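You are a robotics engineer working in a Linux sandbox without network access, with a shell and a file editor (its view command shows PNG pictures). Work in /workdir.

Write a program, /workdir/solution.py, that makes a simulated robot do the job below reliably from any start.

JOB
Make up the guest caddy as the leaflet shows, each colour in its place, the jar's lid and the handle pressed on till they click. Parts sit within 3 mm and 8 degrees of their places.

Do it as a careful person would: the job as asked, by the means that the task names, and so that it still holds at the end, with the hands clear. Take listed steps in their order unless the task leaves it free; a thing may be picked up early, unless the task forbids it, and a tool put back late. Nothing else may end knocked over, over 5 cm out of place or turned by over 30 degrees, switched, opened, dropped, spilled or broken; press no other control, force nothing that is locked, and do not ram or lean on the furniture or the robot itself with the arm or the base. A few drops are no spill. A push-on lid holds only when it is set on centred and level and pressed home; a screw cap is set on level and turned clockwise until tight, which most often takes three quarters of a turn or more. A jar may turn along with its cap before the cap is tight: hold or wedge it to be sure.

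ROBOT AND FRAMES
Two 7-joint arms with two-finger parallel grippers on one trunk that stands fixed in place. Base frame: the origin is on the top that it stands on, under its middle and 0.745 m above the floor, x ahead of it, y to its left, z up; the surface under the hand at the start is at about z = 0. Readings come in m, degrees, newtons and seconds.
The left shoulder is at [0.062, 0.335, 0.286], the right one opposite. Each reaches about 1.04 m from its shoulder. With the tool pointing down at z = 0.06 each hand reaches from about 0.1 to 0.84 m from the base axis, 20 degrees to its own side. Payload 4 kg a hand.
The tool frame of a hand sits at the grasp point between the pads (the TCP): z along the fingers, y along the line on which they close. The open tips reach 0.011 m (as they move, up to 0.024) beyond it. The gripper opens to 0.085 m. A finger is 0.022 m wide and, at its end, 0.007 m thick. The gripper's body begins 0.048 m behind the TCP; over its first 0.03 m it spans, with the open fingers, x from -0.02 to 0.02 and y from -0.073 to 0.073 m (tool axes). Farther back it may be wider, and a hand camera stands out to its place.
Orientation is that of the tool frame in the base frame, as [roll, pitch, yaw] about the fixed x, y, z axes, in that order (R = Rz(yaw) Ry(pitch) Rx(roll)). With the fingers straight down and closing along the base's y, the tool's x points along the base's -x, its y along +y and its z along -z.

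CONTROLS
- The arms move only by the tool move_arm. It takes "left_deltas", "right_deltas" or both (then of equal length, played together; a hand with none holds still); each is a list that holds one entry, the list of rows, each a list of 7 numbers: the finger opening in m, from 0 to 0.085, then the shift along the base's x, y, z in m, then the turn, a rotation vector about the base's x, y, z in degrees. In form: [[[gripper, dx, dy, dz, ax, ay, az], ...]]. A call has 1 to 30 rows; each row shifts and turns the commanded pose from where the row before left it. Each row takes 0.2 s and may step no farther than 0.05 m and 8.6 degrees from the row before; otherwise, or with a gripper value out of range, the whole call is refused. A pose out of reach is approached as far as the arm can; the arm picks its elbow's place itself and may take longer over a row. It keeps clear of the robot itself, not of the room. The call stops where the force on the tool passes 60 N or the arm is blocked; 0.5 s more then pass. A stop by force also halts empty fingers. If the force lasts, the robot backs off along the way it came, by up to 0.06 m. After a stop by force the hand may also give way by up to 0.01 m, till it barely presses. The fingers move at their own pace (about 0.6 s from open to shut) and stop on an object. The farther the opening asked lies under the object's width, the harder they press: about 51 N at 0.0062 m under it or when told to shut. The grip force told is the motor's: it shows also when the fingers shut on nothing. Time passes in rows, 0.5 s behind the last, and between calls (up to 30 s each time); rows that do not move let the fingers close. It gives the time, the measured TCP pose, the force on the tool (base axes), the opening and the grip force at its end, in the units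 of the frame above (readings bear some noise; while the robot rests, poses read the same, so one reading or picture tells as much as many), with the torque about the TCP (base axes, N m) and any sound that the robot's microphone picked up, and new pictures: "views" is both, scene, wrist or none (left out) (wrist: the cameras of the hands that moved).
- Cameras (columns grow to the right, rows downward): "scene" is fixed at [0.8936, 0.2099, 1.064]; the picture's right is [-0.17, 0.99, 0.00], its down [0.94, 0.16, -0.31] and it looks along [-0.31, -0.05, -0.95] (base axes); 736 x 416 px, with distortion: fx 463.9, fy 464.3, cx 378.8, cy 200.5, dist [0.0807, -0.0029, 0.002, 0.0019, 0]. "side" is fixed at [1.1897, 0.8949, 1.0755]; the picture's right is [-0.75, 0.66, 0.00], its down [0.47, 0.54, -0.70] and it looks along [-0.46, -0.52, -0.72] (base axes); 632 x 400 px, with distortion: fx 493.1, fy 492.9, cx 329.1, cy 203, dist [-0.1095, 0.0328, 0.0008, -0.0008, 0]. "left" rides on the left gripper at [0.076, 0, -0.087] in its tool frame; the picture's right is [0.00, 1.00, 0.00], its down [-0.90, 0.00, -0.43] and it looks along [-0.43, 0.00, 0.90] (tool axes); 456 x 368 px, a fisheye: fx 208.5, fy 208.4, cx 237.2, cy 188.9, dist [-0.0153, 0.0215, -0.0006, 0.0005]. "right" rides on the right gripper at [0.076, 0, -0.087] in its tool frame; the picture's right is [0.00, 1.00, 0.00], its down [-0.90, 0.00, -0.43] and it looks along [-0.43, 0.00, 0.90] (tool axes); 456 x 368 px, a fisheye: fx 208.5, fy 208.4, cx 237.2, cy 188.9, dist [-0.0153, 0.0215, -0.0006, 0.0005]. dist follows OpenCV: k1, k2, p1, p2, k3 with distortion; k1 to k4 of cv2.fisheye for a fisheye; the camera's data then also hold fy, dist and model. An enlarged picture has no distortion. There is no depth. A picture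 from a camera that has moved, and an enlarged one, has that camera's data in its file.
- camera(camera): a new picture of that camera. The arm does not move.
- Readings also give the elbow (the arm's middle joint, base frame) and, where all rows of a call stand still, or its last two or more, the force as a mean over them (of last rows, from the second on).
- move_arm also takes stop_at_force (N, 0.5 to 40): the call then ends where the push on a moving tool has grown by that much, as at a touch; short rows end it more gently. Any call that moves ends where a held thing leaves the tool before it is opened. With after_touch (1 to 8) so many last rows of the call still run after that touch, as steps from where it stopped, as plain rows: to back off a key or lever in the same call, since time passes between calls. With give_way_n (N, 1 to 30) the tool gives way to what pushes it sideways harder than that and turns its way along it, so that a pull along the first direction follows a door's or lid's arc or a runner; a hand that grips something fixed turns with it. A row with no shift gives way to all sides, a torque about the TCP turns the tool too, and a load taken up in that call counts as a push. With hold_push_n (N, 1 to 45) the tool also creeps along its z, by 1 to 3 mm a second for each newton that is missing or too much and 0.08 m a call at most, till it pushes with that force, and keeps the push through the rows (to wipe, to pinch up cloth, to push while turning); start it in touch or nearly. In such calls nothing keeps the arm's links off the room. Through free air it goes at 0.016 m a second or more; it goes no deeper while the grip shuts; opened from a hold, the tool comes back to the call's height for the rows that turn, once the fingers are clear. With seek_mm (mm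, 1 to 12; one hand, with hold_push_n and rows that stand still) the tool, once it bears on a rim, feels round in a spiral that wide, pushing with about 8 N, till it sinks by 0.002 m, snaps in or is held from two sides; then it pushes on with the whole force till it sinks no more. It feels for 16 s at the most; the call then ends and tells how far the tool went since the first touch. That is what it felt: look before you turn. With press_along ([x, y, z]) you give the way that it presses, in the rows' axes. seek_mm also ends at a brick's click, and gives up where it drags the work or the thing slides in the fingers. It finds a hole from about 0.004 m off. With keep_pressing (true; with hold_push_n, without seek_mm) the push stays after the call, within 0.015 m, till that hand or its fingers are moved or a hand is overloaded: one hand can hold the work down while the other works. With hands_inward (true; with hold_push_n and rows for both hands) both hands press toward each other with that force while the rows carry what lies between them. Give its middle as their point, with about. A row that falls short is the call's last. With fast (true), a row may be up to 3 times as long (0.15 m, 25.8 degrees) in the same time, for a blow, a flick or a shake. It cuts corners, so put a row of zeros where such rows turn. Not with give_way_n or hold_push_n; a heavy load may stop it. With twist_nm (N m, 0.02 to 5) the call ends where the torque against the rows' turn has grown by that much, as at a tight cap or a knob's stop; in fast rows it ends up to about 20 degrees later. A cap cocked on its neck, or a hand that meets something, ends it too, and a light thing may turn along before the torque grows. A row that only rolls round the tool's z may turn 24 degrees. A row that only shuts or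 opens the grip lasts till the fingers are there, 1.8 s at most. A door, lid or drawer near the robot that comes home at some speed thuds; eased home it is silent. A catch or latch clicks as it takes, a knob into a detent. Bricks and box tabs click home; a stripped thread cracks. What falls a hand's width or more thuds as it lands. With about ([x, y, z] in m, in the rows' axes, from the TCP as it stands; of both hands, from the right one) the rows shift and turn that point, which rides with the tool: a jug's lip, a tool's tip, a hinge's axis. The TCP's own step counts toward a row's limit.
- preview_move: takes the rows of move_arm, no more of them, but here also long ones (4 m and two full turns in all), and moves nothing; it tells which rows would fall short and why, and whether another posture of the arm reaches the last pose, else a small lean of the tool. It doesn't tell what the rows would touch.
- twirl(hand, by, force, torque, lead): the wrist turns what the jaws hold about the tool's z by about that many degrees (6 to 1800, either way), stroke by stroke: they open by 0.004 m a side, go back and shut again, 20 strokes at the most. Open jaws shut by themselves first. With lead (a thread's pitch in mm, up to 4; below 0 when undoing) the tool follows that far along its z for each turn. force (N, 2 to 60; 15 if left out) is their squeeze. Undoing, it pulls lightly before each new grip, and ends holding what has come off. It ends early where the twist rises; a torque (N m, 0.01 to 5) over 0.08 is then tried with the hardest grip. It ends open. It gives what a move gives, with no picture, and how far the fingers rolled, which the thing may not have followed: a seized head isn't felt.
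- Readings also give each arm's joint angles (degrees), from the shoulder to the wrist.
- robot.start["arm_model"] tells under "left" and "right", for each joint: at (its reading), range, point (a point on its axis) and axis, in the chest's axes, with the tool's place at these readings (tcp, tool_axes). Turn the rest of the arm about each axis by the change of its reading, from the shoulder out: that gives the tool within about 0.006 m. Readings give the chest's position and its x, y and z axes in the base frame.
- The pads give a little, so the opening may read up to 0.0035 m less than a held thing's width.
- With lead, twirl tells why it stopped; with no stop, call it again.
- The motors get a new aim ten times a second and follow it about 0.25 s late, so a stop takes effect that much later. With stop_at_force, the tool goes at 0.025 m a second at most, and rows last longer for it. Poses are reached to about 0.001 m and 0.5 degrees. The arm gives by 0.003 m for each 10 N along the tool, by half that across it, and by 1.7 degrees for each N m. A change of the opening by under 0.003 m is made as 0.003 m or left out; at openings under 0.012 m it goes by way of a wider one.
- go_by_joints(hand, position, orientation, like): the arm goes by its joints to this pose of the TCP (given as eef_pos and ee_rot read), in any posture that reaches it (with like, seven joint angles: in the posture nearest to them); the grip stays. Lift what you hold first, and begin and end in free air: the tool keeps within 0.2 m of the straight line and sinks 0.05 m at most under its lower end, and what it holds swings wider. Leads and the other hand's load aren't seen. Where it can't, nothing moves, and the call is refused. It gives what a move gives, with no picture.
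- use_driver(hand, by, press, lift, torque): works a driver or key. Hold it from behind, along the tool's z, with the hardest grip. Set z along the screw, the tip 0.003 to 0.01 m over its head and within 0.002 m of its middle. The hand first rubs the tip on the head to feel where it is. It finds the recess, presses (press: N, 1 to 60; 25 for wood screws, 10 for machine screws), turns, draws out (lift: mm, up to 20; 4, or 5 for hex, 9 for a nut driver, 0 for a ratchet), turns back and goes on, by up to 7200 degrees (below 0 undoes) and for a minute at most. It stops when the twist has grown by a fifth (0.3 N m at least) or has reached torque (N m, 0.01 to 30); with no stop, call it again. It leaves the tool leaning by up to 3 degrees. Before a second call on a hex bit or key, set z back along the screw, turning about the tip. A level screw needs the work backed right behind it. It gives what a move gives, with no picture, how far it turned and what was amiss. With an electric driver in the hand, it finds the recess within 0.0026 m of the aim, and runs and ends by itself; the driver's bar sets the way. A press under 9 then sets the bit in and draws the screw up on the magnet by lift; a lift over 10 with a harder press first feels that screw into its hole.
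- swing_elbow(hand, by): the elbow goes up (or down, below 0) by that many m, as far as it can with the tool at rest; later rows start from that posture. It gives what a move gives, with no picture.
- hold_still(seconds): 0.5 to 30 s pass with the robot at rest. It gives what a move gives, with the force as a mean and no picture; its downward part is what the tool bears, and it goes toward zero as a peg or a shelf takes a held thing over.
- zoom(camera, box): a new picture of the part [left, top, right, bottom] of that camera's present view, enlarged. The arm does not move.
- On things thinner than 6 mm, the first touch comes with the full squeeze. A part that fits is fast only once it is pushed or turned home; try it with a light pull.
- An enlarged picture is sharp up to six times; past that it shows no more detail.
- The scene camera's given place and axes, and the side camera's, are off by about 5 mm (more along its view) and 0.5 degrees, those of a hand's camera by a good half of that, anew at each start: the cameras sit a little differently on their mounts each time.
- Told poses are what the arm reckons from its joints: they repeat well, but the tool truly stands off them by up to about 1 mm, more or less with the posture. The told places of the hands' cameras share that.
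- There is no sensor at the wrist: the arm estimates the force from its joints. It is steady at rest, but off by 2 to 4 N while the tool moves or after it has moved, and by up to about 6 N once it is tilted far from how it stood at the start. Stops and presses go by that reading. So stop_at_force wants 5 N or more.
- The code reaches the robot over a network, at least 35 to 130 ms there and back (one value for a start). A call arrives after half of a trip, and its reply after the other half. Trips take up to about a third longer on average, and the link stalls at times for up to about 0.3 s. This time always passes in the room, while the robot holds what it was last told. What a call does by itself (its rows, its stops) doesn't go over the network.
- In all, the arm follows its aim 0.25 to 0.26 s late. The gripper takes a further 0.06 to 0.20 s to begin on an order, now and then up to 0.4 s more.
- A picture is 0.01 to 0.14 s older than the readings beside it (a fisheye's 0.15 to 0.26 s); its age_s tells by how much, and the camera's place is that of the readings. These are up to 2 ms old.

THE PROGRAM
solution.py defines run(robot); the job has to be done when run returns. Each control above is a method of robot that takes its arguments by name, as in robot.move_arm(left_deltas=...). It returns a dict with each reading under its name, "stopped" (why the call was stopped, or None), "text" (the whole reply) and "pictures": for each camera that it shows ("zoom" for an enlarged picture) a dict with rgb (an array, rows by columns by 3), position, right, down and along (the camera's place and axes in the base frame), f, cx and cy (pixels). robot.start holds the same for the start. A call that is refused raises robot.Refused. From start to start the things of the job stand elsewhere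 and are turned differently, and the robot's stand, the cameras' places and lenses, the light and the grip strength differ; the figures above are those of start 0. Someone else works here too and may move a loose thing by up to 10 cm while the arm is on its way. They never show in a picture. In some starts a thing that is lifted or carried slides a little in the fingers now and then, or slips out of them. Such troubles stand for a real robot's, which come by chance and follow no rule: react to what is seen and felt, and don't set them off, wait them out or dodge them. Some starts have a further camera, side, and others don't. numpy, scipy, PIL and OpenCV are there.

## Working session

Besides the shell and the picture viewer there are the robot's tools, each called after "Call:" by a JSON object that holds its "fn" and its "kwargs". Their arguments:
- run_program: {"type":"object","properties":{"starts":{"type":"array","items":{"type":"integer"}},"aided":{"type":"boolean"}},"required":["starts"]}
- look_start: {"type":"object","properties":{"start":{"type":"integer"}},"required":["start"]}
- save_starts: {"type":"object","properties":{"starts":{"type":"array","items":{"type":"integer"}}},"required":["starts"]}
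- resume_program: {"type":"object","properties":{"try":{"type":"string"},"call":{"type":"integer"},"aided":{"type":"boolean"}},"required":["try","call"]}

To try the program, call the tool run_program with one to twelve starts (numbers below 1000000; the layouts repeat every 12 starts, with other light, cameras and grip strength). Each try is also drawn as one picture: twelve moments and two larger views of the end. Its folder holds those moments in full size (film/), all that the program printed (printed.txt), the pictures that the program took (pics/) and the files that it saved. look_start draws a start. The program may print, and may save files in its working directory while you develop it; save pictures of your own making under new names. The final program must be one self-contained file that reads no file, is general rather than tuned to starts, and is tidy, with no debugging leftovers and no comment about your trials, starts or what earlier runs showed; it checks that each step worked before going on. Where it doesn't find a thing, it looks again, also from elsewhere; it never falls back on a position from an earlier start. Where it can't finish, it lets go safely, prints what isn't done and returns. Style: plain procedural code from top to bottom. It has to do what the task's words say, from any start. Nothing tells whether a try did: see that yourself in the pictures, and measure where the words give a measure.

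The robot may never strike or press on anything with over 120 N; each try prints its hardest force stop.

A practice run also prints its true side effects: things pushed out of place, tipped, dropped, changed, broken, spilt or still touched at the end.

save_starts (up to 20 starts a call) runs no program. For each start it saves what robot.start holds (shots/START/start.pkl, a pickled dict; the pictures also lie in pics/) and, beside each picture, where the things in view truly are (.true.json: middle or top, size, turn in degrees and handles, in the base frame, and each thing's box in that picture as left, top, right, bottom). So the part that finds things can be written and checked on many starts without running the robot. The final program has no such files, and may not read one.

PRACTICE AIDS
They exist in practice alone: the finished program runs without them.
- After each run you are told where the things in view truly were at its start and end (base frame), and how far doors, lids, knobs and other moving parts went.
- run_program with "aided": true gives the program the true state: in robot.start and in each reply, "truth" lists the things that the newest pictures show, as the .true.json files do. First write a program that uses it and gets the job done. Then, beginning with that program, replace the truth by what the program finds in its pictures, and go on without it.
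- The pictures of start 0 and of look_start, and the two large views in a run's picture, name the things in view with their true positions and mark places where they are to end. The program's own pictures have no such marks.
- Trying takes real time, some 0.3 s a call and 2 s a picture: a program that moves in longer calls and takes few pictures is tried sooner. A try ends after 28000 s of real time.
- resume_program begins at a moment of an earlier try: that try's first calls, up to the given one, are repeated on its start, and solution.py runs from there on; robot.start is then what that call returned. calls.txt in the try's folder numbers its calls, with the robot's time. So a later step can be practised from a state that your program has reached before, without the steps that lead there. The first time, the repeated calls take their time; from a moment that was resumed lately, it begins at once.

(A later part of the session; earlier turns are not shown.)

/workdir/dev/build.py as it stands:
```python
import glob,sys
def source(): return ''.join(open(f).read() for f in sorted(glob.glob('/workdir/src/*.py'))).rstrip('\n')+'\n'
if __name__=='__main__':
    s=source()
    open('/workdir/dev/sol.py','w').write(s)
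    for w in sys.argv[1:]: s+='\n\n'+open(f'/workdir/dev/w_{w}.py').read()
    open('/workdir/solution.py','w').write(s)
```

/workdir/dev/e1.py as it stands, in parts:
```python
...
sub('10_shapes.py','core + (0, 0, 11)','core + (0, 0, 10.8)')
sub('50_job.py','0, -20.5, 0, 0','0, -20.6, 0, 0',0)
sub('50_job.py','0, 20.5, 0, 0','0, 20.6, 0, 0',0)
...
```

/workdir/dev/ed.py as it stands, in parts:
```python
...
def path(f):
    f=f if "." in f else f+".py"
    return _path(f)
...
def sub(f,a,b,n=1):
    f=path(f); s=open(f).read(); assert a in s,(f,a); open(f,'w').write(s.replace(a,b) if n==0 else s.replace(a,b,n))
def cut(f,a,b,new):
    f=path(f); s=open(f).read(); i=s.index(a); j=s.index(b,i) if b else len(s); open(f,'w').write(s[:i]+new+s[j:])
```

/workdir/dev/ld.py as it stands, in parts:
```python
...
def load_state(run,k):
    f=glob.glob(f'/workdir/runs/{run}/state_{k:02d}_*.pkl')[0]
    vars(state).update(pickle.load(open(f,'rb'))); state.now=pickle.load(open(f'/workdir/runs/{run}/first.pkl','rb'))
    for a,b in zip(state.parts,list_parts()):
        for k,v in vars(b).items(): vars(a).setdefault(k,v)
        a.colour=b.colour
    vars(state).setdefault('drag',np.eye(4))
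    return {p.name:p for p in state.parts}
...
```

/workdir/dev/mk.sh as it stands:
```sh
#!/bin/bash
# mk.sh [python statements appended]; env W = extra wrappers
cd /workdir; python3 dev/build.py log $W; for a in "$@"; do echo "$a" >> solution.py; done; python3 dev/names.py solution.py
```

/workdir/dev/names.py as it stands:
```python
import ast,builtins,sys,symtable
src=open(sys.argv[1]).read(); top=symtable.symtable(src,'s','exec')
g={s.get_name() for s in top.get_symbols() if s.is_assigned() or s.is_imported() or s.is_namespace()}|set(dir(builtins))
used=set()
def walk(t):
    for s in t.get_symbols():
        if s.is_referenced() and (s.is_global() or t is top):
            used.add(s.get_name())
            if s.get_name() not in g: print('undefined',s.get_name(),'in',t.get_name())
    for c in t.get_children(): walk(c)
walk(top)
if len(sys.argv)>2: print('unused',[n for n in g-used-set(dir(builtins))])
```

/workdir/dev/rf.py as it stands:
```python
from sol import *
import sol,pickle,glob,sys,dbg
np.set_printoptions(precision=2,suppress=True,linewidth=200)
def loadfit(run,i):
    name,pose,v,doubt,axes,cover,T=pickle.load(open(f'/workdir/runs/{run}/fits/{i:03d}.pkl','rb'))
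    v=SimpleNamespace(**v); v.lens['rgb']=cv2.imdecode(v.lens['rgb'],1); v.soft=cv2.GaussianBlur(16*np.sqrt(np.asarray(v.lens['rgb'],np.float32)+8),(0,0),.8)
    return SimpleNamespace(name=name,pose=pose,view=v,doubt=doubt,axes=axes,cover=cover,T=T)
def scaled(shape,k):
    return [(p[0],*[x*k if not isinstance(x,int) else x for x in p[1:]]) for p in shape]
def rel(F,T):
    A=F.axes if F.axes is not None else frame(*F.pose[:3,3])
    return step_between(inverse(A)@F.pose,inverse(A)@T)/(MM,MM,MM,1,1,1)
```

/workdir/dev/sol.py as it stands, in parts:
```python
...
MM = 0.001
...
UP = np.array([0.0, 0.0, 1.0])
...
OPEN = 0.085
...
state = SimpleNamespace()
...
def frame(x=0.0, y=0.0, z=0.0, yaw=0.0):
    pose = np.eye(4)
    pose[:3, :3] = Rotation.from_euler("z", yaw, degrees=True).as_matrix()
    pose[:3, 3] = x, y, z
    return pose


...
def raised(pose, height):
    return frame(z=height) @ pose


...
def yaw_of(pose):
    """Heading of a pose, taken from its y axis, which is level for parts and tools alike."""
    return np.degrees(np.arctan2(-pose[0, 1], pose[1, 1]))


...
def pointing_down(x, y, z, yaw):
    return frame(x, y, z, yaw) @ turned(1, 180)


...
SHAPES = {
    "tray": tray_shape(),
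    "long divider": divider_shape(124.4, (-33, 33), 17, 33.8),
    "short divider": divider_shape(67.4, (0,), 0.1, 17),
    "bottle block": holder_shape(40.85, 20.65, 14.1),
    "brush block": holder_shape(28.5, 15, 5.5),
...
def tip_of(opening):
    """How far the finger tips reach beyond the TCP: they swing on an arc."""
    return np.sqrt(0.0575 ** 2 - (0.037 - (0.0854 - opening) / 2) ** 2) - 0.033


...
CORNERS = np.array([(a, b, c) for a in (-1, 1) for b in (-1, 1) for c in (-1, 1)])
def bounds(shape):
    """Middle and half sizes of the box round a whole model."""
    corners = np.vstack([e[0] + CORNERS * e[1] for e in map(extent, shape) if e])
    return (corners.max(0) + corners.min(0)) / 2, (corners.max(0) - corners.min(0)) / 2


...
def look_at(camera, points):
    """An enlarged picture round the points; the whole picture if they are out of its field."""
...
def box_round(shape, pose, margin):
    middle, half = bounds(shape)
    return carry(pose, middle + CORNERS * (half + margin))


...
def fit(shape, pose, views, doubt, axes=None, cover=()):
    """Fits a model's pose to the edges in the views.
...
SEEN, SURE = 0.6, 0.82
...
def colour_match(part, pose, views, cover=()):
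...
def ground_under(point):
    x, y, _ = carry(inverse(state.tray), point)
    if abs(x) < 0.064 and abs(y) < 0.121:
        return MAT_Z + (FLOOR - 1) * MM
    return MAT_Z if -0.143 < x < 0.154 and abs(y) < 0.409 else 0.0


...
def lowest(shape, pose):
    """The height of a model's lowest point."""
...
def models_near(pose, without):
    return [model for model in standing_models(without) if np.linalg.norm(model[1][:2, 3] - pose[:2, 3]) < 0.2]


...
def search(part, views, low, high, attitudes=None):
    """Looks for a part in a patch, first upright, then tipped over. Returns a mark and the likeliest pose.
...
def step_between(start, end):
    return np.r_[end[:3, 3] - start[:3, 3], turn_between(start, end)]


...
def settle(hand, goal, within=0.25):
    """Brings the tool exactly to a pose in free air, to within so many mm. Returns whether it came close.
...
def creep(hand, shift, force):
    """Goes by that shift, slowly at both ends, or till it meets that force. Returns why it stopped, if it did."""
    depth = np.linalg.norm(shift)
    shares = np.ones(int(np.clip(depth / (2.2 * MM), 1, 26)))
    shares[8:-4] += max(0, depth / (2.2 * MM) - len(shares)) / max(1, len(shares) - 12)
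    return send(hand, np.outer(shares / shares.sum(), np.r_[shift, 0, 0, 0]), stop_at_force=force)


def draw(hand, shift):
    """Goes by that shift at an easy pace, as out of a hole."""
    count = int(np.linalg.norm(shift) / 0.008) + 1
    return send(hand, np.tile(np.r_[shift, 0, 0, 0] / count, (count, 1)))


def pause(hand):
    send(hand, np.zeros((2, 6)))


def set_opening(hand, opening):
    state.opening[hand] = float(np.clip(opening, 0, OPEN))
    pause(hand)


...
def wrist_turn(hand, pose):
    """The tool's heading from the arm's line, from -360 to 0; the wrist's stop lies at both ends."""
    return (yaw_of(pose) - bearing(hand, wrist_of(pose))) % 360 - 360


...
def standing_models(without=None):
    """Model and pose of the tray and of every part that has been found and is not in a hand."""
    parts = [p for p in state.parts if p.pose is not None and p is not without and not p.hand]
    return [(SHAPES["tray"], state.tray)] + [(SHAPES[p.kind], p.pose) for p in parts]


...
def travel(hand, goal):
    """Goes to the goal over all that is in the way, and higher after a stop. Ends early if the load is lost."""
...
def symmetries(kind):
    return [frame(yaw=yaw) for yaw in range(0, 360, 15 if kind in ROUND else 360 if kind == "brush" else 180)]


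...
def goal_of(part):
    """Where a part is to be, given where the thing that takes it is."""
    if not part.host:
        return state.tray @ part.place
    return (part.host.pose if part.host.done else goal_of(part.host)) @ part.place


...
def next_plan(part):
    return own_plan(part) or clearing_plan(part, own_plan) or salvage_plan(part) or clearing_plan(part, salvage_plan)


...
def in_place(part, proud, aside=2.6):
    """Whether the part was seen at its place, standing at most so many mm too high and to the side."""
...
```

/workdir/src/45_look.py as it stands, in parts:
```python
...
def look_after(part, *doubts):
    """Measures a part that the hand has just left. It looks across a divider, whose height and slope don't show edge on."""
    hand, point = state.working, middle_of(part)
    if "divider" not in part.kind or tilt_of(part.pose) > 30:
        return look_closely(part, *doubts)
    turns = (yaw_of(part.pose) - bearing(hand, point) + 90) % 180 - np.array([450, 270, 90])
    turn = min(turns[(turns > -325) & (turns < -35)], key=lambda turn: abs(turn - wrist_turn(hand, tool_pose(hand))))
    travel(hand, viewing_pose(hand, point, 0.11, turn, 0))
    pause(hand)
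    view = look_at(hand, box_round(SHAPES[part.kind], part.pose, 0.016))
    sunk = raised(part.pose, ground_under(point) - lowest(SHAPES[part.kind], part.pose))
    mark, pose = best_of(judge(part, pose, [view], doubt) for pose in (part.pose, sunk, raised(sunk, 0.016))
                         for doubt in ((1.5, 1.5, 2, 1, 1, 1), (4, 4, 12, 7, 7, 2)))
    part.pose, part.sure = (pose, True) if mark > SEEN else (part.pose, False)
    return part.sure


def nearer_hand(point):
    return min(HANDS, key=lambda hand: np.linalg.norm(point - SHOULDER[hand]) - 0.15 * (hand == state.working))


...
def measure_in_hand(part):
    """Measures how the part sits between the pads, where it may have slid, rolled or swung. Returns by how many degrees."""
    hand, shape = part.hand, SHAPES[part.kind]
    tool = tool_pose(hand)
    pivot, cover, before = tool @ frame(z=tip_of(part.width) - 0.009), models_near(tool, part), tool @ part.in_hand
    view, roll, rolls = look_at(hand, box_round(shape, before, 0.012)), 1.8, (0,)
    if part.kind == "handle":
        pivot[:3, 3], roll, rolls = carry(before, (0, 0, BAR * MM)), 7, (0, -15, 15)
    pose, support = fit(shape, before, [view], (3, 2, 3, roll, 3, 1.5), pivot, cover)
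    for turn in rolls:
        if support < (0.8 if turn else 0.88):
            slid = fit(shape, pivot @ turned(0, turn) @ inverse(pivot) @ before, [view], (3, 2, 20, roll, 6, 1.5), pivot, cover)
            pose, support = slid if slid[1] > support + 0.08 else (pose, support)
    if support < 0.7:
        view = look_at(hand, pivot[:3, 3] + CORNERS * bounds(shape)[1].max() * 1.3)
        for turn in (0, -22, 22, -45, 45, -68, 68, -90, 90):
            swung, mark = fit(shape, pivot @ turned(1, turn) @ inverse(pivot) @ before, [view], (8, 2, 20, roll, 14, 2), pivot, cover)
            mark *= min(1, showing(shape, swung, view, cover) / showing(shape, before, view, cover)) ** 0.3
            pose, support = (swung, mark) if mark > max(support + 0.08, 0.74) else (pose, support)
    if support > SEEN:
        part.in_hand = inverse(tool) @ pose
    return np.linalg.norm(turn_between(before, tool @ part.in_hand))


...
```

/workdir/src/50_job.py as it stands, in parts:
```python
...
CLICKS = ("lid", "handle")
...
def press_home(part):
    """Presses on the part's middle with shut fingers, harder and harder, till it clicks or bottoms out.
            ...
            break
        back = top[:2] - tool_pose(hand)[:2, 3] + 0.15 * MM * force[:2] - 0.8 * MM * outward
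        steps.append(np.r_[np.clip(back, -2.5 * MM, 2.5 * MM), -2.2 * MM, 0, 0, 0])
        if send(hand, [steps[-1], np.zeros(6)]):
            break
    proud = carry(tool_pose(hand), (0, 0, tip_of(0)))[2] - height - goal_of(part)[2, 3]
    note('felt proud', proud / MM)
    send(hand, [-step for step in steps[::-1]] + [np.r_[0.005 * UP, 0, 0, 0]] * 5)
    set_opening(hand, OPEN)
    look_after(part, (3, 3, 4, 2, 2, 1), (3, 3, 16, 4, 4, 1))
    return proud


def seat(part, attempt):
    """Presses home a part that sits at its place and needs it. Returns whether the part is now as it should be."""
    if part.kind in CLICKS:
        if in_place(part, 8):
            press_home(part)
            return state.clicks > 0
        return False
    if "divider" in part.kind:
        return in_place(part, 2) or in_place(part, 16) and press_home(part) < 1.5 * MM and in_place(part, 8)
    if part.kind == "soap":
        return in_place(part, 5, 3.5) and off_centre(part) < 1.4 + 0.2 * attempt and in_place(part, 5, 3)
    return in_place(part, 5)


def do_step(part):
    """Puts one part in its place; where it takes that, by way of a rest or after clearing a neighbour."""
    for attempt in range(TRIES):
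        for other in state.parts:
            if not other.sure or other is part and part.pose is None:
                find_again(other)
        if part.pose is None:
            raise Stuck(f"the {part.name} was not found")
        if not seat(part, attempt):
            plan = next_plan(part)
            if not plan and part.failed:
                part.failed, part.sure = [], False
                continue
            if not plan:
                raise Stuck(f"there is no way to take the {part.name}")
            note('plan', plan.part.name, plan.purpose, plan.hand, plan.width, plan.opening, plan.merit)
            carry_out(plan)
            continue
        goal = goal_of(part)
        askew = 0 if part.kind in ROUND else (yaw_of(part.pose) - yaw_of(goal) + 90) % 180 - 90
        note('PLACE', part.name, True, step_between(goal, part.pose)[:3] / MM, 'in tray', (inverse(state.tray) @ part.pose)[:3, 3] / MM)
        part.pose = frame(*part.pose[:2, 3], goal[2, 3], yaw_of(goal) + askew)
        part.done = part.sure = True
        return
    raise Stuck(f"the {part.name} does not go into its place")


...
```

View /workdir/dev/a.png

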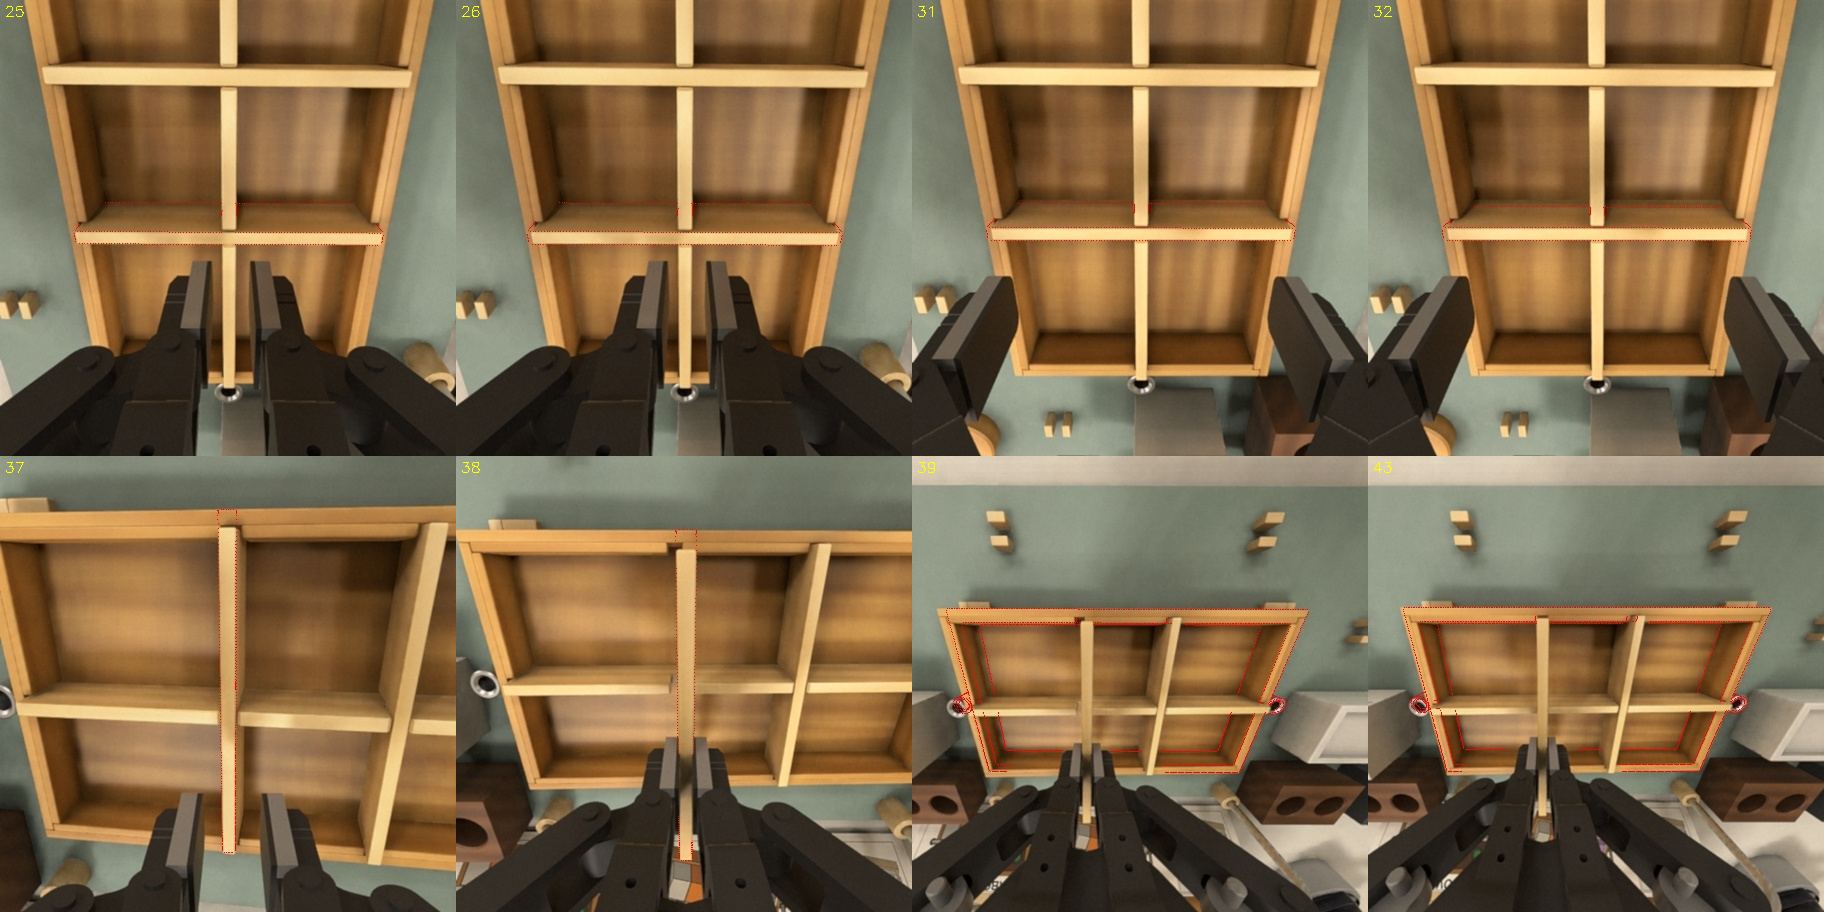

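```bash
cd /workdir/dev; for d in ../runs/036_start*; do echo -n "${d##*_} "; awk '/STEP/{s=$3$4} /felt proud/{printf "%s %.1f  ", substr(s,1,8), $4}' $d/log.txt; echo; done; cat ld.py | head -30; cat > t28.py <<'E'
from ld import *
from rf import loadfit
import re
for d in sorted(glob.glob('/workdir/runs/036_*')):
    run=d.split('/')[-1]; load_state(run,3); out=[]; last=None
    for l in open(d+'/log.txt'):
        m=re.search(r'\[(\d+)\].*fit (\d+) look_after (\w+ divider) ([\d.]+)',l)
        if m and m[1]!=last:
            last=m[1]; F=loadfit(run,int(m[2])); p=[p for p in state.parts if p.kind==m[3]][0]
            out.append(f'{m[3][0]}{m[4]}/{colour_match(p,F.T,[F.view],F.cover):.2f}')
    print(run,*out[:8])
E
python3 t28.py
```

```text
start37 rightsho -0.1  jar'slid 2.0  handlet 0.4  
start38 rightsho -0.4  jar'slid 1.5  handlet -0.5  
start39 jar'slid 1.4  handlet -0.2  
start40 jar'slid 0.3  handlet -0.0  
start41 rightsho -0.0  rightsho 1.3  jar'slid 0.6  handlet -0.8  
start42 jar'slid 1.6  handlet 1.2  
start43 jar'slid 0.4  handlet -0.4  
start44 jar'slid 0.6  handlet 0.2  
start45 leftshor 0.1  rightsho -0.3  jar'slid 0.5  handlet 0.1  
start46 jar'slid 0.5  handlet -0.2  
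start47 jar'slid 1.7  handlet -0.2  
start48 jar'slid 1.5  handlet -0.4  
from sol import *
import sol,pickle,glob,sys,json,dbg,time
np.set_printoptions(precision=2,suppress=True,linewidth=200)
sol.note=lambda *a:print(*a)
def load_state(run,k):
    f=glob.glob(f'/workdir/runs/{run}/state_{k:02d}_*.pkl')[0]
    vars(state).update(pickle.load(open(f,'rb'))); state.now=pickle.load(open(f'/workdir/runs/{run}/first.pkl','rb'))
    for a,b in zip(state.parts,list_parts()):
        for k,v in vars(b).items(): vars(a).setdefault(k,v)
        a.colour=b.colour
    vars(state).setdefault('drag',np.eye(4))
    return {p.name:p for p in state.parts}
def load_view(run,name,camera,width=0.085):
    pic=json.load(open(f'/workdir/runs/{run}/pics/{name}.json')); pic['rgb']=cv2.imread(f'/workdir/runs/{run}/pics/{name}.png')[:,:,::-1].copy()
    v=make_view(camera,pic)
    v.hands=[(gripper_shape(width),v.told@inverse(state.seat[camera]),camera)] if camera in HANDS else []
    return v
def tp(P): return step_between(np.eye(4),inverse(state.tray)@P)/(MM,MM,MM,1,1,1)
def load_round(run,k,tag='round'):
    st,name,V,rest=pickle.load(open(f'/workdir/runs/{run}/{tag}_{k}.pkl','rb'))
    vars(state).update(st); state.now=pickle.load(open(f'/workdir/runs/{run}/first.pkl','rb')); views=[]; vars(state).setdefault('drag',np.eye(4))
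    for a,b in zip(state.parts,list_parts()):
        for k,v in vars(b).items(): vars(a).setdefault(k,v)
        a.colour=b.colour
    for v in V:
        v=SimpleNamespace(**v); v.lens['rgb']=cv2.imdecode(v.lens['rgb'],1); v.soft=cv2.GaussianBlur(16*np.sqrt(np.asarray(v.lens['rgb'],np.float32)+8),(0,0),.8); views.append(v)
    return next(p for p in state.parts if p.name==name),views,rest
def pt(six): return state.tray@stepped(np.eye(4),np.array(six)*(MM,MM,MM,1,1,1))
036_start37 l0.95/0.34 s0.9/0.18 s0.92/0.14 s0.96/0.14
036_start38 l0.92/0.27 s0.9/0.20 s0.92/0.13 s0.89/0.17
036_start39 l0.91/0.28 s0.94/0.17 s0.89/0.15
036_start40 l0.94/0.41 s0.95/0.31 s0.99/0.60 s0.94/0.13
036_start41 l0.99/0.44 s0.95/0.21 s0.91/0.13 s0.87/0.16 s0.83/0.59 s0.97/0.57 s0.95/0.57 s0.85/0.61
036_start42 l0.99/0.37 s0.94/0.21 s0.98/0.11 s0.95/0.13
036_start43 l0.78/0.18 s0.97/0.16 s0.98/0.11 s0.98/0.14
036_start44 l0.98/0.55 s0.89/0.23 s0.96/0.70 s0.92/0.17
036_start45 l0.94/0.40 s0.96/0.84 s0.73/0.28 s0.96/0.22 s0.98/0.22 s0.9/0.18 s0.94/0.18
036_start46 l0.95/0.76 l0.94/0.39 s0.97/0.22 s0.48/0.18 s0.98/0.17
036_start47 l0.97/0.51 s0.95/0.16 s0.93/0.16
036_start48 l0.98/0.39 s0.95/0.14 s0.92/0.12
```

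```bash
cd /workdir/dev; cat > t29.py <<'E'
from ld import *
from rf import loadfit
run='036_start41'; P=load_state(run,2); p=P['right short divider']; state.tray=loadfit(run,24).T
for i in range(25,38):
    F=loadfit(run,i); p.pose=F.T; p.sure=True
    mid=frame(*bounds(SHAPES[p.kind])[0])
    m=min((step_between(goal_of(p)@t@mid,F.T@mid) for t in symmetries(p.kind)),key=lambda m:np.abs(m[3:]).sum())
    print(i,round(colour_match(p,F.T,[F.view],F.cover),2),m/(MM,MM,MM,1,1,1),in_place(p,8))
E
python3 t29.py
```

```text
25 0.13 [0.59 0.6  0.05 0.04 0.2  0.08] True
26 0.14 [-0.27 -0.22  2.92  0.54 -0.62  0.02] True
27 0.12 [ 0.69  0.72 -0.28  0.02  0.22  0.08] True
28 0.13 [ 0.84  0.95 -0.61  0.17 -0.13  0.07] True
29 0.5 [-0.54 -0.56 14.38  0.11  0.15  0.02] False
30 0.17 [ 0.21  0.17  3.86  3.03 -3.17 -0.02] True
31 0.16 [ 0.41  0.17  4.    3.05 -3.22  0.03] True
32 0.2 [ 1.02  0.77  4.34  5.28 -5.65 -0.11] False
33 0.16 [ 1.48  1.31  0.65  2.9  -3.05  0.03] True
34 0.2 [ 1.07  0.82  4.21  5.27 -5.67 -0.12] False
35 0.52 [ 0.14  0.01 15.53  3.   -3.17  0.03] False
36 0.16 [ 0.34  0.08  4.47  3.3  -3.58 -0.02] True
37 0.91 [ 4.21 -1.24  4.79  5.34 -5.41 -0.04] False
```

```bash
cd /workdir; for s in 37 38 39 40; do echo == $s; sed -n "/STEP jar's lid/,/STEP orange/p" runs/036_start$s/log.txt | grep -v "  at \|search\|doubted\|plan" | cut -c1-130 | sed 's/  */ /g' | tail -n +3; done
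```

```text
== 37
[669] grip 54.9 19.7
[674] fit 126 measure_in_hand lid 0.94 [ 0.26 0.52 -0.18 0.01 -0.13 -0. ]
[675] fit 127 measure_hosts tray 0.96 [ 0.06 0.2 -0.01 -0. 0. 0.08]
[676] fit 128 measure_hosts jar 0.86 [-0.19 -0.43 0.56 -0.04 -0.02 -0. ]
[676] fit 129 measure_hosts jar 0.86 [-0.37 -1.27 0.58 -0.01 -0.02 0. ]
[682] put jar's lid short 0.561 slide 0.0 off [ 0.38 0.41 0.56 0.08 0.29 -0.24] [-1.0, 2.7, 4.4]
[683] ! move_arm ['heard: snap']
[686] fit 130 look_after lid 0.85 [-0.2 -0.1 0.32 -0.04 -0.06 -0. ]
[691] ! move_arm ['stopped in row 5 (left hand): touch']
[691] press [ 0.1 -0.1 -0.3] [ 0.39 -0.07 1.24 0.12 -0.07 0.1 ] 1
[692] press [ 0.9 -0.3 2. ] [ 0.39 -0.07 1.24 0.05 -0.19 0.1 ] 1
[693] press [ 1. -0.1 4.7] [ 0.29 -0.07 1.14 -0.02 -0.32 0.1 ] 1
[694] press [0.7 0.2 9. ] [ 0.19 -0.07 1.14 -0.09 -0.44 0.1 ] 1
[694] felt proud 2.0245
[697] fit 131 look_after lid 0.95 [ 0.17 0.02 0.13 -0.06 -0.13 -0. ]
[697] PLACE jar's lid True [0.23 0.37 1.01] in tray [33.35 -0.92 59.86]
[697] STEP orange carton t 1158.8 real 2265
== 38
[699] grip 54.9 20.9
[704] fit 140 measure_in_hand lid 0.95 [ 0.16 -0.1 0.83 0.39 0.45 -0. ]
[705] fit 141 measure_hosts tray 0.85 [-0.81 -0.97 -0. -0. -0. 0.09]
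[706] fit 142 measure_hosts jar 0.89 [ 0.15 0.12 0.45 0.01 -0.03 -0. ]
[706] fit 143 measure_hosts jar 0.89 [ 0.2 0.26 0.42 0.02 -0.03 0. ]
[712] put jar's lid short 0.7683 slide 0.0 off [ 0.8 0.2 0.77 -0.16 0.15 0.03] [0.0, -0.3, 3.5]
[716] fit 144 look_after lid 0.89 [ 0. 0.3 0.05 0.07 -0.04 -0. ]
[720] ! move_arm ['heard: snap', 'stopped in row 5 (left hand): touch']
[720] press [-2. 0.3 -0.1] [ 0.49 -0.28 0.65 0.1 0. -0.1 ] 1
[721] press [-0.5 -1.3 2.6] [-0.31 0.22 0.75 -0.1 -0.2 -0.1 ] 1
[722] press [-0.3 -1.4 5.4] [-0.21 0.22 0.65 -0.2 -0.2 -0.1 ] 1
[723] press [-1.3 0.7 10.8] [-0.21 0.22 0.65 -0.1 -0.2 -0. ] 1
[723] felt proud 1.4732
[726] fit 145 look_after lid 0.89 [-0.53 -0.35 0.44 0.37 -0.08 -0. ]
[726] PLACE jar's lid True [0.33 0.47 1.26] in tray [33.57 0.8 59.98]
[726] STEP orange carton t 1192.3 real 2352
== 39
[600] grip 54.7 46.6
[605] fit 111 measure_in_hand lid 0.93 [-0.25 0.34 1.18 -0.22 0. 0. ]
[606] fit 112 measure_hosts tray 0.84 [-0.49 0.05 -0.13 -0.02 0. 0.01]
[607] fit 113 measure_hosts jar 0.88 [ 0.01 0.04 0.5 -0.03 -0.03 -0. ]
[607] fit 114 measure_hosts jar 0.89 [-0.34 -0.39 0.67 -0.01 -0.04 0. ]
[609] put jar's lid short 0.6124 slide 0.0 off [ 0.07 0.57 0.61 0.09 -0.03 0.02] [1.4, 0.7, 3.5]
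[610] ! move_arm ['heard: snap']
[613] fit 115 look_after lid 0.86 [ 0.33 0.13 0.47 -0.06 0.04 0. ]
[621] ! move_arm ['stopped in row 5 (left hand): touch']
[621] press [ 0.9 -1. 0.5] [ 0.58 -0.13 0.54 0.1 0.03 0. ] 1
[622] press [ 2.1 -0.7 3.2] [ 0.08 -0.03 0.54 0.05 -0.19 0. ] 1
[623] press [ 2.6 -0.8 5.1] [-0.12 0.07 0.44 -0.02 -0.32 -0. ] 1
[624] press [ 1.5 -0.2 10.2] [-0.02 0.07 0.34 -0.02 -0.32 -0. ] 1
[624] felt proud 1.4179
[627] fit 116 look_after lid 0.95 [-0.5 0.01 0.48 -0.03 -0.27 -0. ]
[627] PLACE jar's lid True [-0.09 0.74 1.56] in tray [33.04 0.36 60.53]
[627] STEP orange carton t 1016.3 real 1972
== 40
[679] grip 54.8 29.1
[684] fit 122 measure_in_hand lid 0.93 [-0.01 -0.15 -0.14 0.09 -0.06 0. ]
[685] fit 123 measure_hosts tray 0.92 [ 0. 0.02 -0.04 -0.01 -0. 0.05]
[686] fit 124 measure_hosts jar 0.9 [ 0.04 -0.14 0.55 0.03 -0.03 -0. ]
[686] fit 125 measure_hosts jar 0.9 [ 0.21 0.22 0.52 0.02 -0.03 -0. ]
[692] put jar's lid short 0.9265 slide 0.0 off [ 0.06 -0.11 0.93 0.14 -0.27 -0. ] [-1.4, 3.0, 4.2]
[696] fit 126 look_after lid 0.87 [-0.27 0.35 0.25 -0. 0.03 -0. ]
[700] ! move_arm ['stopped in row 5 (left hand): touch']
[700] press [-0.5 0.6 0.7] [ 0.41 -0.12 0.44 0.22 0.01 -0.1 ] 0
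[701] press [ 0.2 -0.7 2.6] [-0.59 0.18 0.34 0.1 -0.17 -0.1 ] 0
[702] press [-0.2 -0.7 5.9] [-0.49 0.18 0.24 0.1 -0.17 -0.1 ] 0
[703] press [0.5 0.3 8.6] [-0.09 0.08 0.14 0.06 -0.31 -0.1 ] 0
[704] ! move_arm ['heard: snap']
[704] press [ 0.1 0.4 11.3] [-0.19 0.18 -0.86 0.06 -0.31 -0.1 ] 1
[704] felt proud 0.3204
[707] fit 127 look_after lid 0.86 [-0.76 -0.03 -0.86 0.04 -0.1 0. ]
[707] PLACE jar's lid True [-0.86 0.26 0.32] in tray [32.83 0.48 59.17]
[707] STEP orange carton t 1099.5 real 2141
```

```bash
cd /workdir; cat > dev/lid.py <<'E'
import glob,re,sys
for d in sorted(glob.glob('/workdir/runs/'+sys.argv[1])):
    try: t=open(d+'/log.txt').read()
    except Exception: continue
    m=re.search(r"STEP %s(.*?)(STEP|END)"%(sys.argv[2] if len(sys.argv)>2 else "jar's lid"),t,re.S)
    if not m: continue
    out=[]
    for l in m[1].split('\n'):
        if 'snap' in l: out.append('SNAP')
        n=[float(x) for x in re.findall(r'-?\d+\.\d*',l)]
        if '] put' in l and 'off' in l: out.append(f'put{n[0]:.1f}/{n[-1]:.0f}N')
        if '] press' in l: out.append(f'{n[2]:.0f}:{n[5]:.1f}')
        if 'felt' in l: out.append(f'felt{n[0]:.1f}')
        if 'PLACE' in l: out.append(f'seen{n[2]:.1f}')
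    print(d.split('/')[-1],*out)
E
python3 dev/lid.py '01[59]*' | cut -c1-230; python3 dev/lid.py '036*' | cut -c1-200
```

```text
015_start2 put2.0/1N 1:1.1 4:1.1 6:0.9 10:0.7 SNAP 12:-0.3 16:-0.3 19:-0.4 22:-0.4 26:-0.4 29:-0.5 34:-0.5 37:-0.6 40:-0.6 44:-0.6 47:-0.7 seen1.1
015_start6 put1.7/6N SNAP 1:0.9 3:0.8 6:0.8 11:0.7 13:0.7 16:0.7 19:0.6 22:0.6 25:0.6 29:0.5 33:0.5 36:0.4 39:0.4 42:0.4 45:0.4 48:0.4 seen1.9 put1.6/6N 0:1.1 2:1.0 5:1.0 8:1.0 12:0.9 16:0.9 19:0.8 22:0.8 25:0.8 28:0.7 33:0.7 36:0
015_start9 put1.4/7N SNAP 2:0.9 5:0.9 8:0.8 10:0.8 15:0.7 17:0.7 20:0.7 23:0.4 26:0.4 29:0.4 34:0.3 36:0.3 39:0.3 42:0.2 45:0.2 seen2.7 put2.3/7N 1:0.6 4:0.6 7:0.5 10:0.5 15:0.3 18:0.3 21:0.3 24:0.2 27:0.2 30:0.2 34:0.1 37:0.1 40:
019_start13 put0.9/5N SNAP seen1.1 3:0.9 5:0.9 8:0.8 seen1.2
019_start14 put0.2/4N SNAP seen0.5 1:1.3 3:1.3 6:1.3 9:1.3 seen1.0
019_start21 put-0.0/3N SNAP seen0.8 0:1.3 3:1.1 6:1.1 9:1.0 seen1.2
019_start22 put0.3/4N SNAP seen0.5 0:1.1 3:1.1 6:1.0 10:1.0 seen1.0
019_start23 put0.7/4N SNAP seen1.1 0:1.9 3:1.9 6:1.8 9:1.8 seen1.3
036_start37 put0.6/4N SNAP -0:1.2 2:1.2 5:1.1 9:1.1 felt2.0 seen1.0
036_start38 put0.8/4N SNAP -0:0.7 3:0.8 5:0.7 11:0.7 felt1.5 seen1.3
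036_start39 put0.6/4N SNAP 0:0.5 3:0.5 5:0.4 10:0.3 felt1.4 seen1.6
036_start40 put0.9/4N 1:0.4 3:0.3 6:0.2 9:0.1 SNAP 11:-0.9 felt0.3 seen0.3
036_start41 put0.4/2N put0.6/3N 0:1.1 3:1.1 5:1.1 8:0.8 11:0.5 SNAP 14:-0.3 felt0.6 seen0.0
036_start42 put0.6/1N put1.1/6N 1:1.6 4:1.4 7:1.3 10:1.2 SNAP 13:0.3 felt1.6 seen0.1
036_start43 put0.9/6N 1:0.5 4:0.5 6:0.4 10:0.2 SNAP 12:-0.8 felt0.4 seen0.0
036_start44 put0.6/6N 1:1.0 4:0.9 7:0.8 9:0.7 SNAP 12:-0.3 felt0.6 seen-0.2
036_start45 put1.2/3N 1:0.5 3:0.4 6:0.3 9:0.1 SNAP 12:-0.9 felt0.5 seen0.2
036_start46 put0.3/6N 1:1.0 2:0.7 6:0.6 9:0.4 SNAP 10:-0.4 felt0.5 seen0.2
036_start47 put0.8/3N SNAP -0:1.0 2:1.0 5:1.0 8:0.9 felt1.7 seen1.3
036_start48 put0.9/6N SNAP 1:0.7 4:0.6 8:0.6 12:0.5 felt1.5 seen1.0
```

```bash
cd /workdir/dev; cat > /tmp/e.py <<'E'
import sys; sys.path.insert(0,'/workdir/dev')
from ed import *
cut('45_look.py','''    view = look_at(hand, box_round(SHAPES[part.kind], part.pose, 0.016))
''','''def nearer_hand''','''    shape, cover = SHAPES[part.kind], models_near(part.pose, part)
    view = look_at(hand, box_round(shape, part.pose, 0.016))
    sunk = raised(part.pose, ground_under(point) - lowest(shape, part.pose))
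    fits = [fit(shape, pose, [view], doubt, pose @ frame(z=0.017), cover) for pose in (part.pose, sunk, raised(sunk, 0.016))
            for doubt in ((1.5, 1.5, 2, 1, 1, 1), (3, 4, 12, 7, 1.5, 2))]
    pose, support = max(fits, key=lambda found: found[1] - 10 * np.linalg.norm((found[0] - part.pose)[:3, 3]))
    part.pose, part.sure = (pose, True) if support > 0.7 else (part.pose, False)
    return part.sure


''')
sub('45_look.py','''    if support > SEEN:
        state.tray = pose
    else:
''','''    if support < SURE:
        jolted = fit(shape, pose, [view], (5, 5, 5, 2, 2, 1.5), cover=standing_models()[1:] + load)
        pose, support = jolted if jolted[1] > support + 0.08 else (pose, support)
    if support > SEEN:
        state.tray = pose
    else:
''')
sub('50_job.py','''    set_opening(hand, OPEN)
    look_after(part, (3, 3, 4, 2, 2, 1), (3, 3, 16, 4, 4, 1))
    return proud
''','''    set_opening(hand, OPEN)
    return proud
''')
cut('50_job.py','''    if part.kind in CLICKS:
        if in_place(part, 8):''','''    if part.kind == "soap":''','''    if part.kind in CLICKS or "divider" in part.kind:
        if not in_place(part, 8 if part.kind in CLICKS else 16, 3.2):
            return False
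        proud = press_home(part)
        if state.clicks and proud < 3 * MM if part.kind in CLICKS else proud < 2 * MM:
            return True
        look_after(part, (3, 3, 4, 2, 2, 1), (3, 3, 16, 4, 4, 1))
        return False
''')
sub('50_job.py','''        if not seat(part, attempt):
            plan = next_plan(part)
''','''        if not seat(part, attempt):
            if not part.sure:
                continue
            plan = next_plan(part)
''')
E
python3 /tmp/e.py; cat ed.py; sed -n '/^def seat/,/^# ---/p' ../src/50_job.py; python3 lid.py '036*' handle | cut -c1-220
```

```text
import os
def path(f):
    f=f if "." in f else f+".py"
    return _path(f)
def _path(f): return '/workdir/'+f if os.path.exists('/workdir/'+f) else '/workdir/src/'+f
def sub(f,a,b,n=1):
    f=path(f); s=open(f).read(); assert a in s,(f,a); open(f,'w').write(s.replace(a,b) if n==0 else s.replace(a,b,n))
def cut(f,a,b,new):
    f=path(f); s=open(f).read(); i=s.index(a); j=s.index(b,i) if b else len(s); open(f,'w').write(s[:i]+new+s[j:])
def seat(part, attempt):
    """Presses home a part that sits at its place and needs it. Returns whether the part is now as it should be."""
    if part.kind in CLICKS or "divider" in part.kind:
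        if not in_place(part, 8 if part.kind in CLICKS else 16, 3.2):
            return False
        proud = press_home(part)
        if state.clicks and proud < 3 * MM if part.kind in CLICKS else proud < 2 * MM:
            return True
        look_after(part, (3, 3, 4, 2, 2, 1), (3, 3, 16, 4, 4, 1))
        return False
    if part.kind == "soap":
        return in_place(part, 5, 3.5) and off_centre(part) < 1.4 + 0.2 * attempt and in_place(part, 5, 3)
    return in_place(part, 5)


def do_step(part):
    """Puts one part in its place; where it takes that, by way of a rest or after clearing a neighbour."""
    for attempt in range(TRIES):
        for other in state.parts:
            if not other.sure or other is part and part.pose is None:
                find_again(other)
        if part.pose is None:
            raise Stuck(f"the {part.name} was not found")
        if not seat(part, attempt):
            if not part.sure:
                continue
            plan = next_plan(part)
            if not plan and part.failed:
                part.failed, part.sure = [], False
                continue
            if not plan:
                raise Stuck(f"there is no way to take the {part.name}")
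            note('plan', plan.part.name, plan.purpose, plan.hand, plan.width, plan.opening, plan.merit)
            carry_out(plan)
            continue
        goal = goal_of(part)
        askew = 0 if part.kind in ROUND else (yaw_of(part.pose) - yaw_of(goal) + 90) % 180 - 90
        note('PLACE', part.name, True, step_between(goal, part.pose)[:3] / MM, 'in tray', (inverse(state.tray) @ part.pose)[:3, 3] / MM)
        part.pose = frame(*part.pose[:2, 3], goal[2, 3], yaw_of(goal) + askew)
        part.done = part.sure = True
        return
    raise Stuck(f"the {part.name} does not go into its place")


# ---------------------------------------------------------------- the job
036_start37 put3.3/1N -0:-1.5 2:-1.6 5:-1.7 8:-1.8 11:-1.9 SNAP 14:-2.8 felt0.4 seen2.5
036_start38 put3.3/1N 2:-2.1 4:-2.2 7:-2.3 10:-2.4 14:-2.5 17:-2.6 22:-2.7 SNAP 24:-3.7 felt-0.5 seen2.9
036_start39 put2.3/-0N 1:-0.6 3:-0.9 6:-1.1 10:-1.2 13:-1.2 16:-1.3 21:-1.4 24:-1.6 SNAP 26:-2.4 felt-0.2 seen1.9
036_start40 put3.0/-2N 0:-1.4 3:-1.5 6:-1.6 10:-1.7 12:-1.8 16:-1.9 SNAP 20:-2.9 felt-0.0 seen2.4
036_start41 put4.4/2N 3:-1.7 5:-1.8 8:-2.0 11:-2.3 14:-2.3 16:-2.4 19:-2.5 23:-2.5 SNAP 25:-3.5 felt-0.8 seen2.3
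036_start42 put3.6/2N 1:-0.7 4:-0.8 7:-1.0 10:-1.2 14:-1.3 17:-1.4 SNAP 20:-2.4 felt1.2 seen3.1
036_start43 put3.2/2N 4:-2.2 7:-2.3 9:-2.3 12:-2.3 17:-2.5 21:-2.5 24:-2.6 SNAP 25:-3.6 felt-0.4 seen0.0
036_start44 put2.9/1N 0:-1.4 2:-1.3 6:-1.4 9:-1.5 12:-1.5 17:-1.6 20:-1.7 23:-1.7 SNAP 25:-2.7 felt0.2 seen2.2
036_start45 put2.8/1N 0:-1.3 3:-1.4 6:-1.5 9:-1.6 12:-1.7 15:-1.8 SNAP 18:-2.7 felt0.1 seen0.2
036_start46 put3.3/4N 4:-2.0 6:-2.1 9:-2.2 14:-2.4 17:-2.4 20:-2.5 23:-2.5 SNAP 25:-3.5 felt-0.2 seen3.0
036_start47 put4.4/0N 2:-3.1 6:-3.2 9:-3.4 12:-3.4 15:-3.5 18:-3.6 SNAP 20:-4.6 felt-0.2 seen-0.0
036_start48 put4.0/3N 1:-2.7 4:-2.9 8:-3.0 11:-3.1 SNAP 13:-4.2 felt-0.4 seen3.9
```

```bash
cd /workdir; cat > dev/w_pull.py <<'E'
_step3 = do_step
def do_step(part):
    _step3(part)
    if part.kind == 'lid' and part.done:
        hand = state.working
        tool = pointing_down(*part.pose[:2, 3], part.pose[2, 3] + .004 + tip_of(.055), yaw_of(state.tray) - 180)
        if abs(wrist_turn(hand, tool) + 180) > 150: tool = tool @ frame(yaw=180)
        travel(hand, raised(tool, .04)); settle(hand, tool, .5); set_opening(hand, .048); pause(hand)
        f0 = np.array(state.now[hand + '_force'])
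        draw(hand, .035 * UP); pause(hand); pause(hand)
        print('pull', np.array(state.now[hand + '_force']) - f0, state.now[hand + '_width'])
        v = look_at('scene', part.pose[:3, 3] + CORNERS * .07)
        a = look_at(hand, part.pose[:3, 3] + CORNERS * .06)
        cv2.imwrite('pull.png', np.hstack([cv2.resize(np.asarray(x.lens['rgb']), (456, 456)) for x in (v, a)])[:, :, ::-1])
        creep(hand, -.036 * UP, 5); set_opening(hand, OPEN); draw(hand, .05 * UP)
E
W=pull dev/mk.sh "ONLY=[13,15]; STOP=16"
```

```text
(no output)
```

Call:
{"fn": "run_program", "kwargs": {"starts": [37,39,47], "aided": true}}

```text
start 37: the program ran to its end; ended at 310 s after 165 calls; force stops 0; side effects: none; picture: runs/037_start37/film.png
truly, at the start (base frame, m): long divider middle [0.668, 0.21, 0.029], turned 90.0 degrees; short divider middle [0.605, -0.045, 0.029], turned 90.0 degrees; short divider middle [0.605, 0.465, 0.029], turned 90.0 degrees; bottle block middle [0.528, 0.003, 0.034], turned 28.0 degrees; bottle block middle [0.437, 0.415, 0.034], turned 90.0 degrees; toothbrush block middle [0.521, -0.177, 0.034], turned 138.0 degrees; soap dish middle [0.625, -0.183, 0.034], turned -145.0 degrees; lavender soap middle [0.668, -0.016, 0.023], turned 37.0 degrees; travel shampoo bottle middle [0.652, -0.09, 0.054], turned 173.0 degrees; travel conditioner bottle middle [0.438, 0.595, 0.054], turned 166.0 degrees; travel body wash bottle middle [0.45, -0.119, 0.054], turned 58.0 degrees; travel lotion bottle middle [0.567, -0.076, 0.054], turned -40.0 degrees; travel toothbrush middle [0.428, 0.554, 0.076], turned 90.0 degrees; travel toothbrush middle [0.478, 0.602, 0.076], turned 90.0 degrees; bath cap carton middle [0.437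, 0.502, 0.047], turned 90.0 degrees; nail kit carton middle [0.522, 0.406, 0.047], turned 90.0 degrees
truly, at the end (base frame, m): long divider middle [0.668, 0.21, 0.029], turned 90.0 degrees; short divider middle [0.605, -0.045, 0.029], turned 90.0 degrees; short divider middle [0.605, 0.465, 0.029], turned 90.0 degrees; bottle block middle [0.528, 0.003, 0.034], turned 28.0 degrees; bottle block middle [0.437, 0.415, 0.034], turned 90.0 degrees; toothbrush block middle [0.521, -0.177, 0.034], turned 138.0 degrees; soap dish middle [0.625, -0.183, 0.034], turned -145.0 degrees; lavender soap middle [0.668, -0.016, 0.023], turned 37.0 degrees; travel shampoo bottle middle [0.652, -0.09, 0.054], turned 173.0 degrees; travel conditioner bottle middle [0.438, 0.595, 0.054], turned 166.0 degrees; travel body wash bottle middle [0.45, -0.119, 0.054], turned 58.0 degrees; travel lotion bottle middle [0.567, -0.076, 0.054], turned -40.0 degrees; travel toothbrush middle [0.428, 0.554, 0.076], turned 90.0 degrees; travel toothbrush middle [0.478, 0.602, 0.076], turned 90.0 degrees; bath cap carton middle [0.437, 0.502, 0.047], turned 90.0 degrees; nail kit carton middle [0.522, 0.406, 0.047], turned 90.0 degrees
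pull [-0.4 -0.7 -4.1] 0.0549

start 39: the program ran to its end; ended at 297 s after 162 calls; force stops 0; side effects: none; picture: runs/037_start39/film.png
truly, at the start (base frame, m): long divider middle [0.668, 0.21, 0.029], turned 90.0 degrees; short divider middle [0.605, -0.045, 0.029], turned 90.0 degrees; short divider middle [0.605, 0.465, 0.029], turned 90.0 degrees; bottle block middle [0.437, 0.005, 0.034], turned 90.0 degrees; bottle block middle [0.437, 0.415, 0.034], turned 90.0 degrees; toothbrush block middle [0.437, -0.095, 0.034], turned 90.0 degrees; soap dish middle [0.539, -0.016, 0.034], turned 1.0 degrees; lavender soap middle [0.667, -0.11, 0.023], turned 110.0 degrees; travel shampoo bottle middle [0.547, -0.142, 0.054], turned -136.0 degrees; travel conditioner bottle middle [0.595, 0.607, 0.054], turned -160.0 degrees; travel body wash bottle middle [0.461, -0.181, 0.054], turned 178.0 degrees; travel lotion bottle middle [0.617, -0.183, 0.054], turned 138.0 degrees; travel toothbrush middle [0.428, 0.554, 0.076], turned 90.0 degrees; travel toothbrush middle [0.478, 0.602, 0.076], turned 90.0 degrees; bath cap carton middle [0.437, 0.502, 0.047], turned 90.0 degrees; nail kit carton middle [0.658, 0.401, 0.047], turned -69.0 degrees
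truly, at the end (base frame, m): long divider middle [0.668, 0.21, 0.029], turned 90.0 degrees; short divider middle [0.605, -0.045, 0.029], turned 90.0 degrees; short divider middle [0.605, 0.465, 0.029], turned 90.0 degrees; bottle block middle [0.437, 0.005, 0.034], turned 90.0 degrees; bottle block middle [0.437, 0.415, 0.034], turned 90.0 degrees; toothbrush block middle [0.437, -0.095, 0.034], turned 90.0 degrees; soap dish middle [0.539, -0.016, 0.034], turned 1.0 degrees; lavender soap middle [0.667, -0.11, 0.023], turned 110.0 degrees; travel shampoo bottle middle [0.547, -0.142, 0.054], turned -136.0 degrees; travel conditioner bottle middle [0.595, 0.607, 0.054], turned -160.0 degrees; travel body wash bottle middle [0.461, -0.181, 0.054], turned 178.0 degrees; travel lotion bottle middle [0.617, -0.183, 0.054], turned 138.0 degrees; travel toothbrush middle [0.428, 0.554, 0.076], turned 90.0 degrees; travel toothbrush middle [0.478, 0.602, 0.076], turned 90.0 degrees; bath cap carton middle [0.437, 0.502, 0.047], turned 90.0 degrees; nail kit carton middle [0.658, 0.401, 0.047], turned -69.0 degrees
pull [-0.1  0.8 -1. ] 0.0547

start 47: the program ran to its end; ended at 310 s after 172 calls; force stops 0; side effects: none; picture: runs/037_start47/film.png
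truly, at the start (base frame, m): long divider middle [0.668, 0.21, 0.029], turned 90.0 degrees; short divider middle [0.605, -0.045, 0.029], turned 90.0 degrees; short divider middle [0.605, 0.465, 0.029], turned 90.0 degrees; bottle block middle [0.437, 0.005, 0.034], turned 90.0 degrees; bottle block middle [0.437, 0.415, 0.034], turned 90.0 degrees; toothbrush block middle [0.468, -0.095, 0.034], turned -133.0 degrees; soap dish middle [0.545, -0.011, 0.034], turned -4.0 degrees; lavender soap middle [0.657, -0.084, 0.023], turned 140.0 degrees; travel shampoo bottle middle [0.604, -0.174, 0.054], turned -52.0 degrees; travel conditioner bottle middle [0.557, 0.554, 0.054], turned -123.0 degrees; travel body wash bottle middle [0.416, -0.168, 0.054], turned 64.0 degrees; travel lotion bottle middle [0.511, -0.177, 0.054], turned -43.0 degrees; travel toothbrush middle [0.428, 0.554, 0.076], turned 90.0 degrees; travel toothbrush middle [0.478, 0.602, 0.076], turned 90.0 degrees; bath cap carton middle [0.437, 0.502, 0.047], turned 90.0 degrees; nail kit carton middle [0.522, 0.406, 0.047], turned 90.0 degrees
truly, at the end (base frame, m): long divider middle [0.668, 0.21, 0.029], turned 90.0 degrees; short divider middle [0.605, -0.045, 0.029], turned 90.0 degrees; short divider middle [0.605, 0.465, 0.029], turned 90.0 degrees; bottle block middle [0.437, 0.005, 0.034], turned 90.0 degrees; bottle block middle [0.437, 0.415, 0.034], turned 90.0 degrees; toothbrush block middle [0.468, -0.095, 0.034], turned -133.0 degrees; soap dish middle [0.545, -0.011, 0.034], turned -4.0 degrees; lavender soap middle [0.657, -0.084, 0.023], turned 140.0 degrees; travel shampoo bottle middle [0.604, -0.174, 0.054], turned -52.0 degrees; travel conditioner bottle middle [0.557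, 0.554, 0.054], turned -123.0 degrees; travel body wash bottle middle [0.416, -0.168, 0.054], turned 64.0 degrees; travel lotion bottle middle [0.511, -0.177, 0.054], turned -43.0 degrees; travel toothbrush middle [0.428, 0.554, 0.076], turned 90.0 degrees; travel toothbrush middle [0.478, 0.602, 0.076], turned 90.0 degrees; bath cap carton middle [0.437, 0.502, 0.047], turned 90.0 degrees; nail kit carton middle [0.522, 0.406, 0.047], turned 90.0 degrees
pull [-0.6 -0.2 -0.4] 0.0548
```

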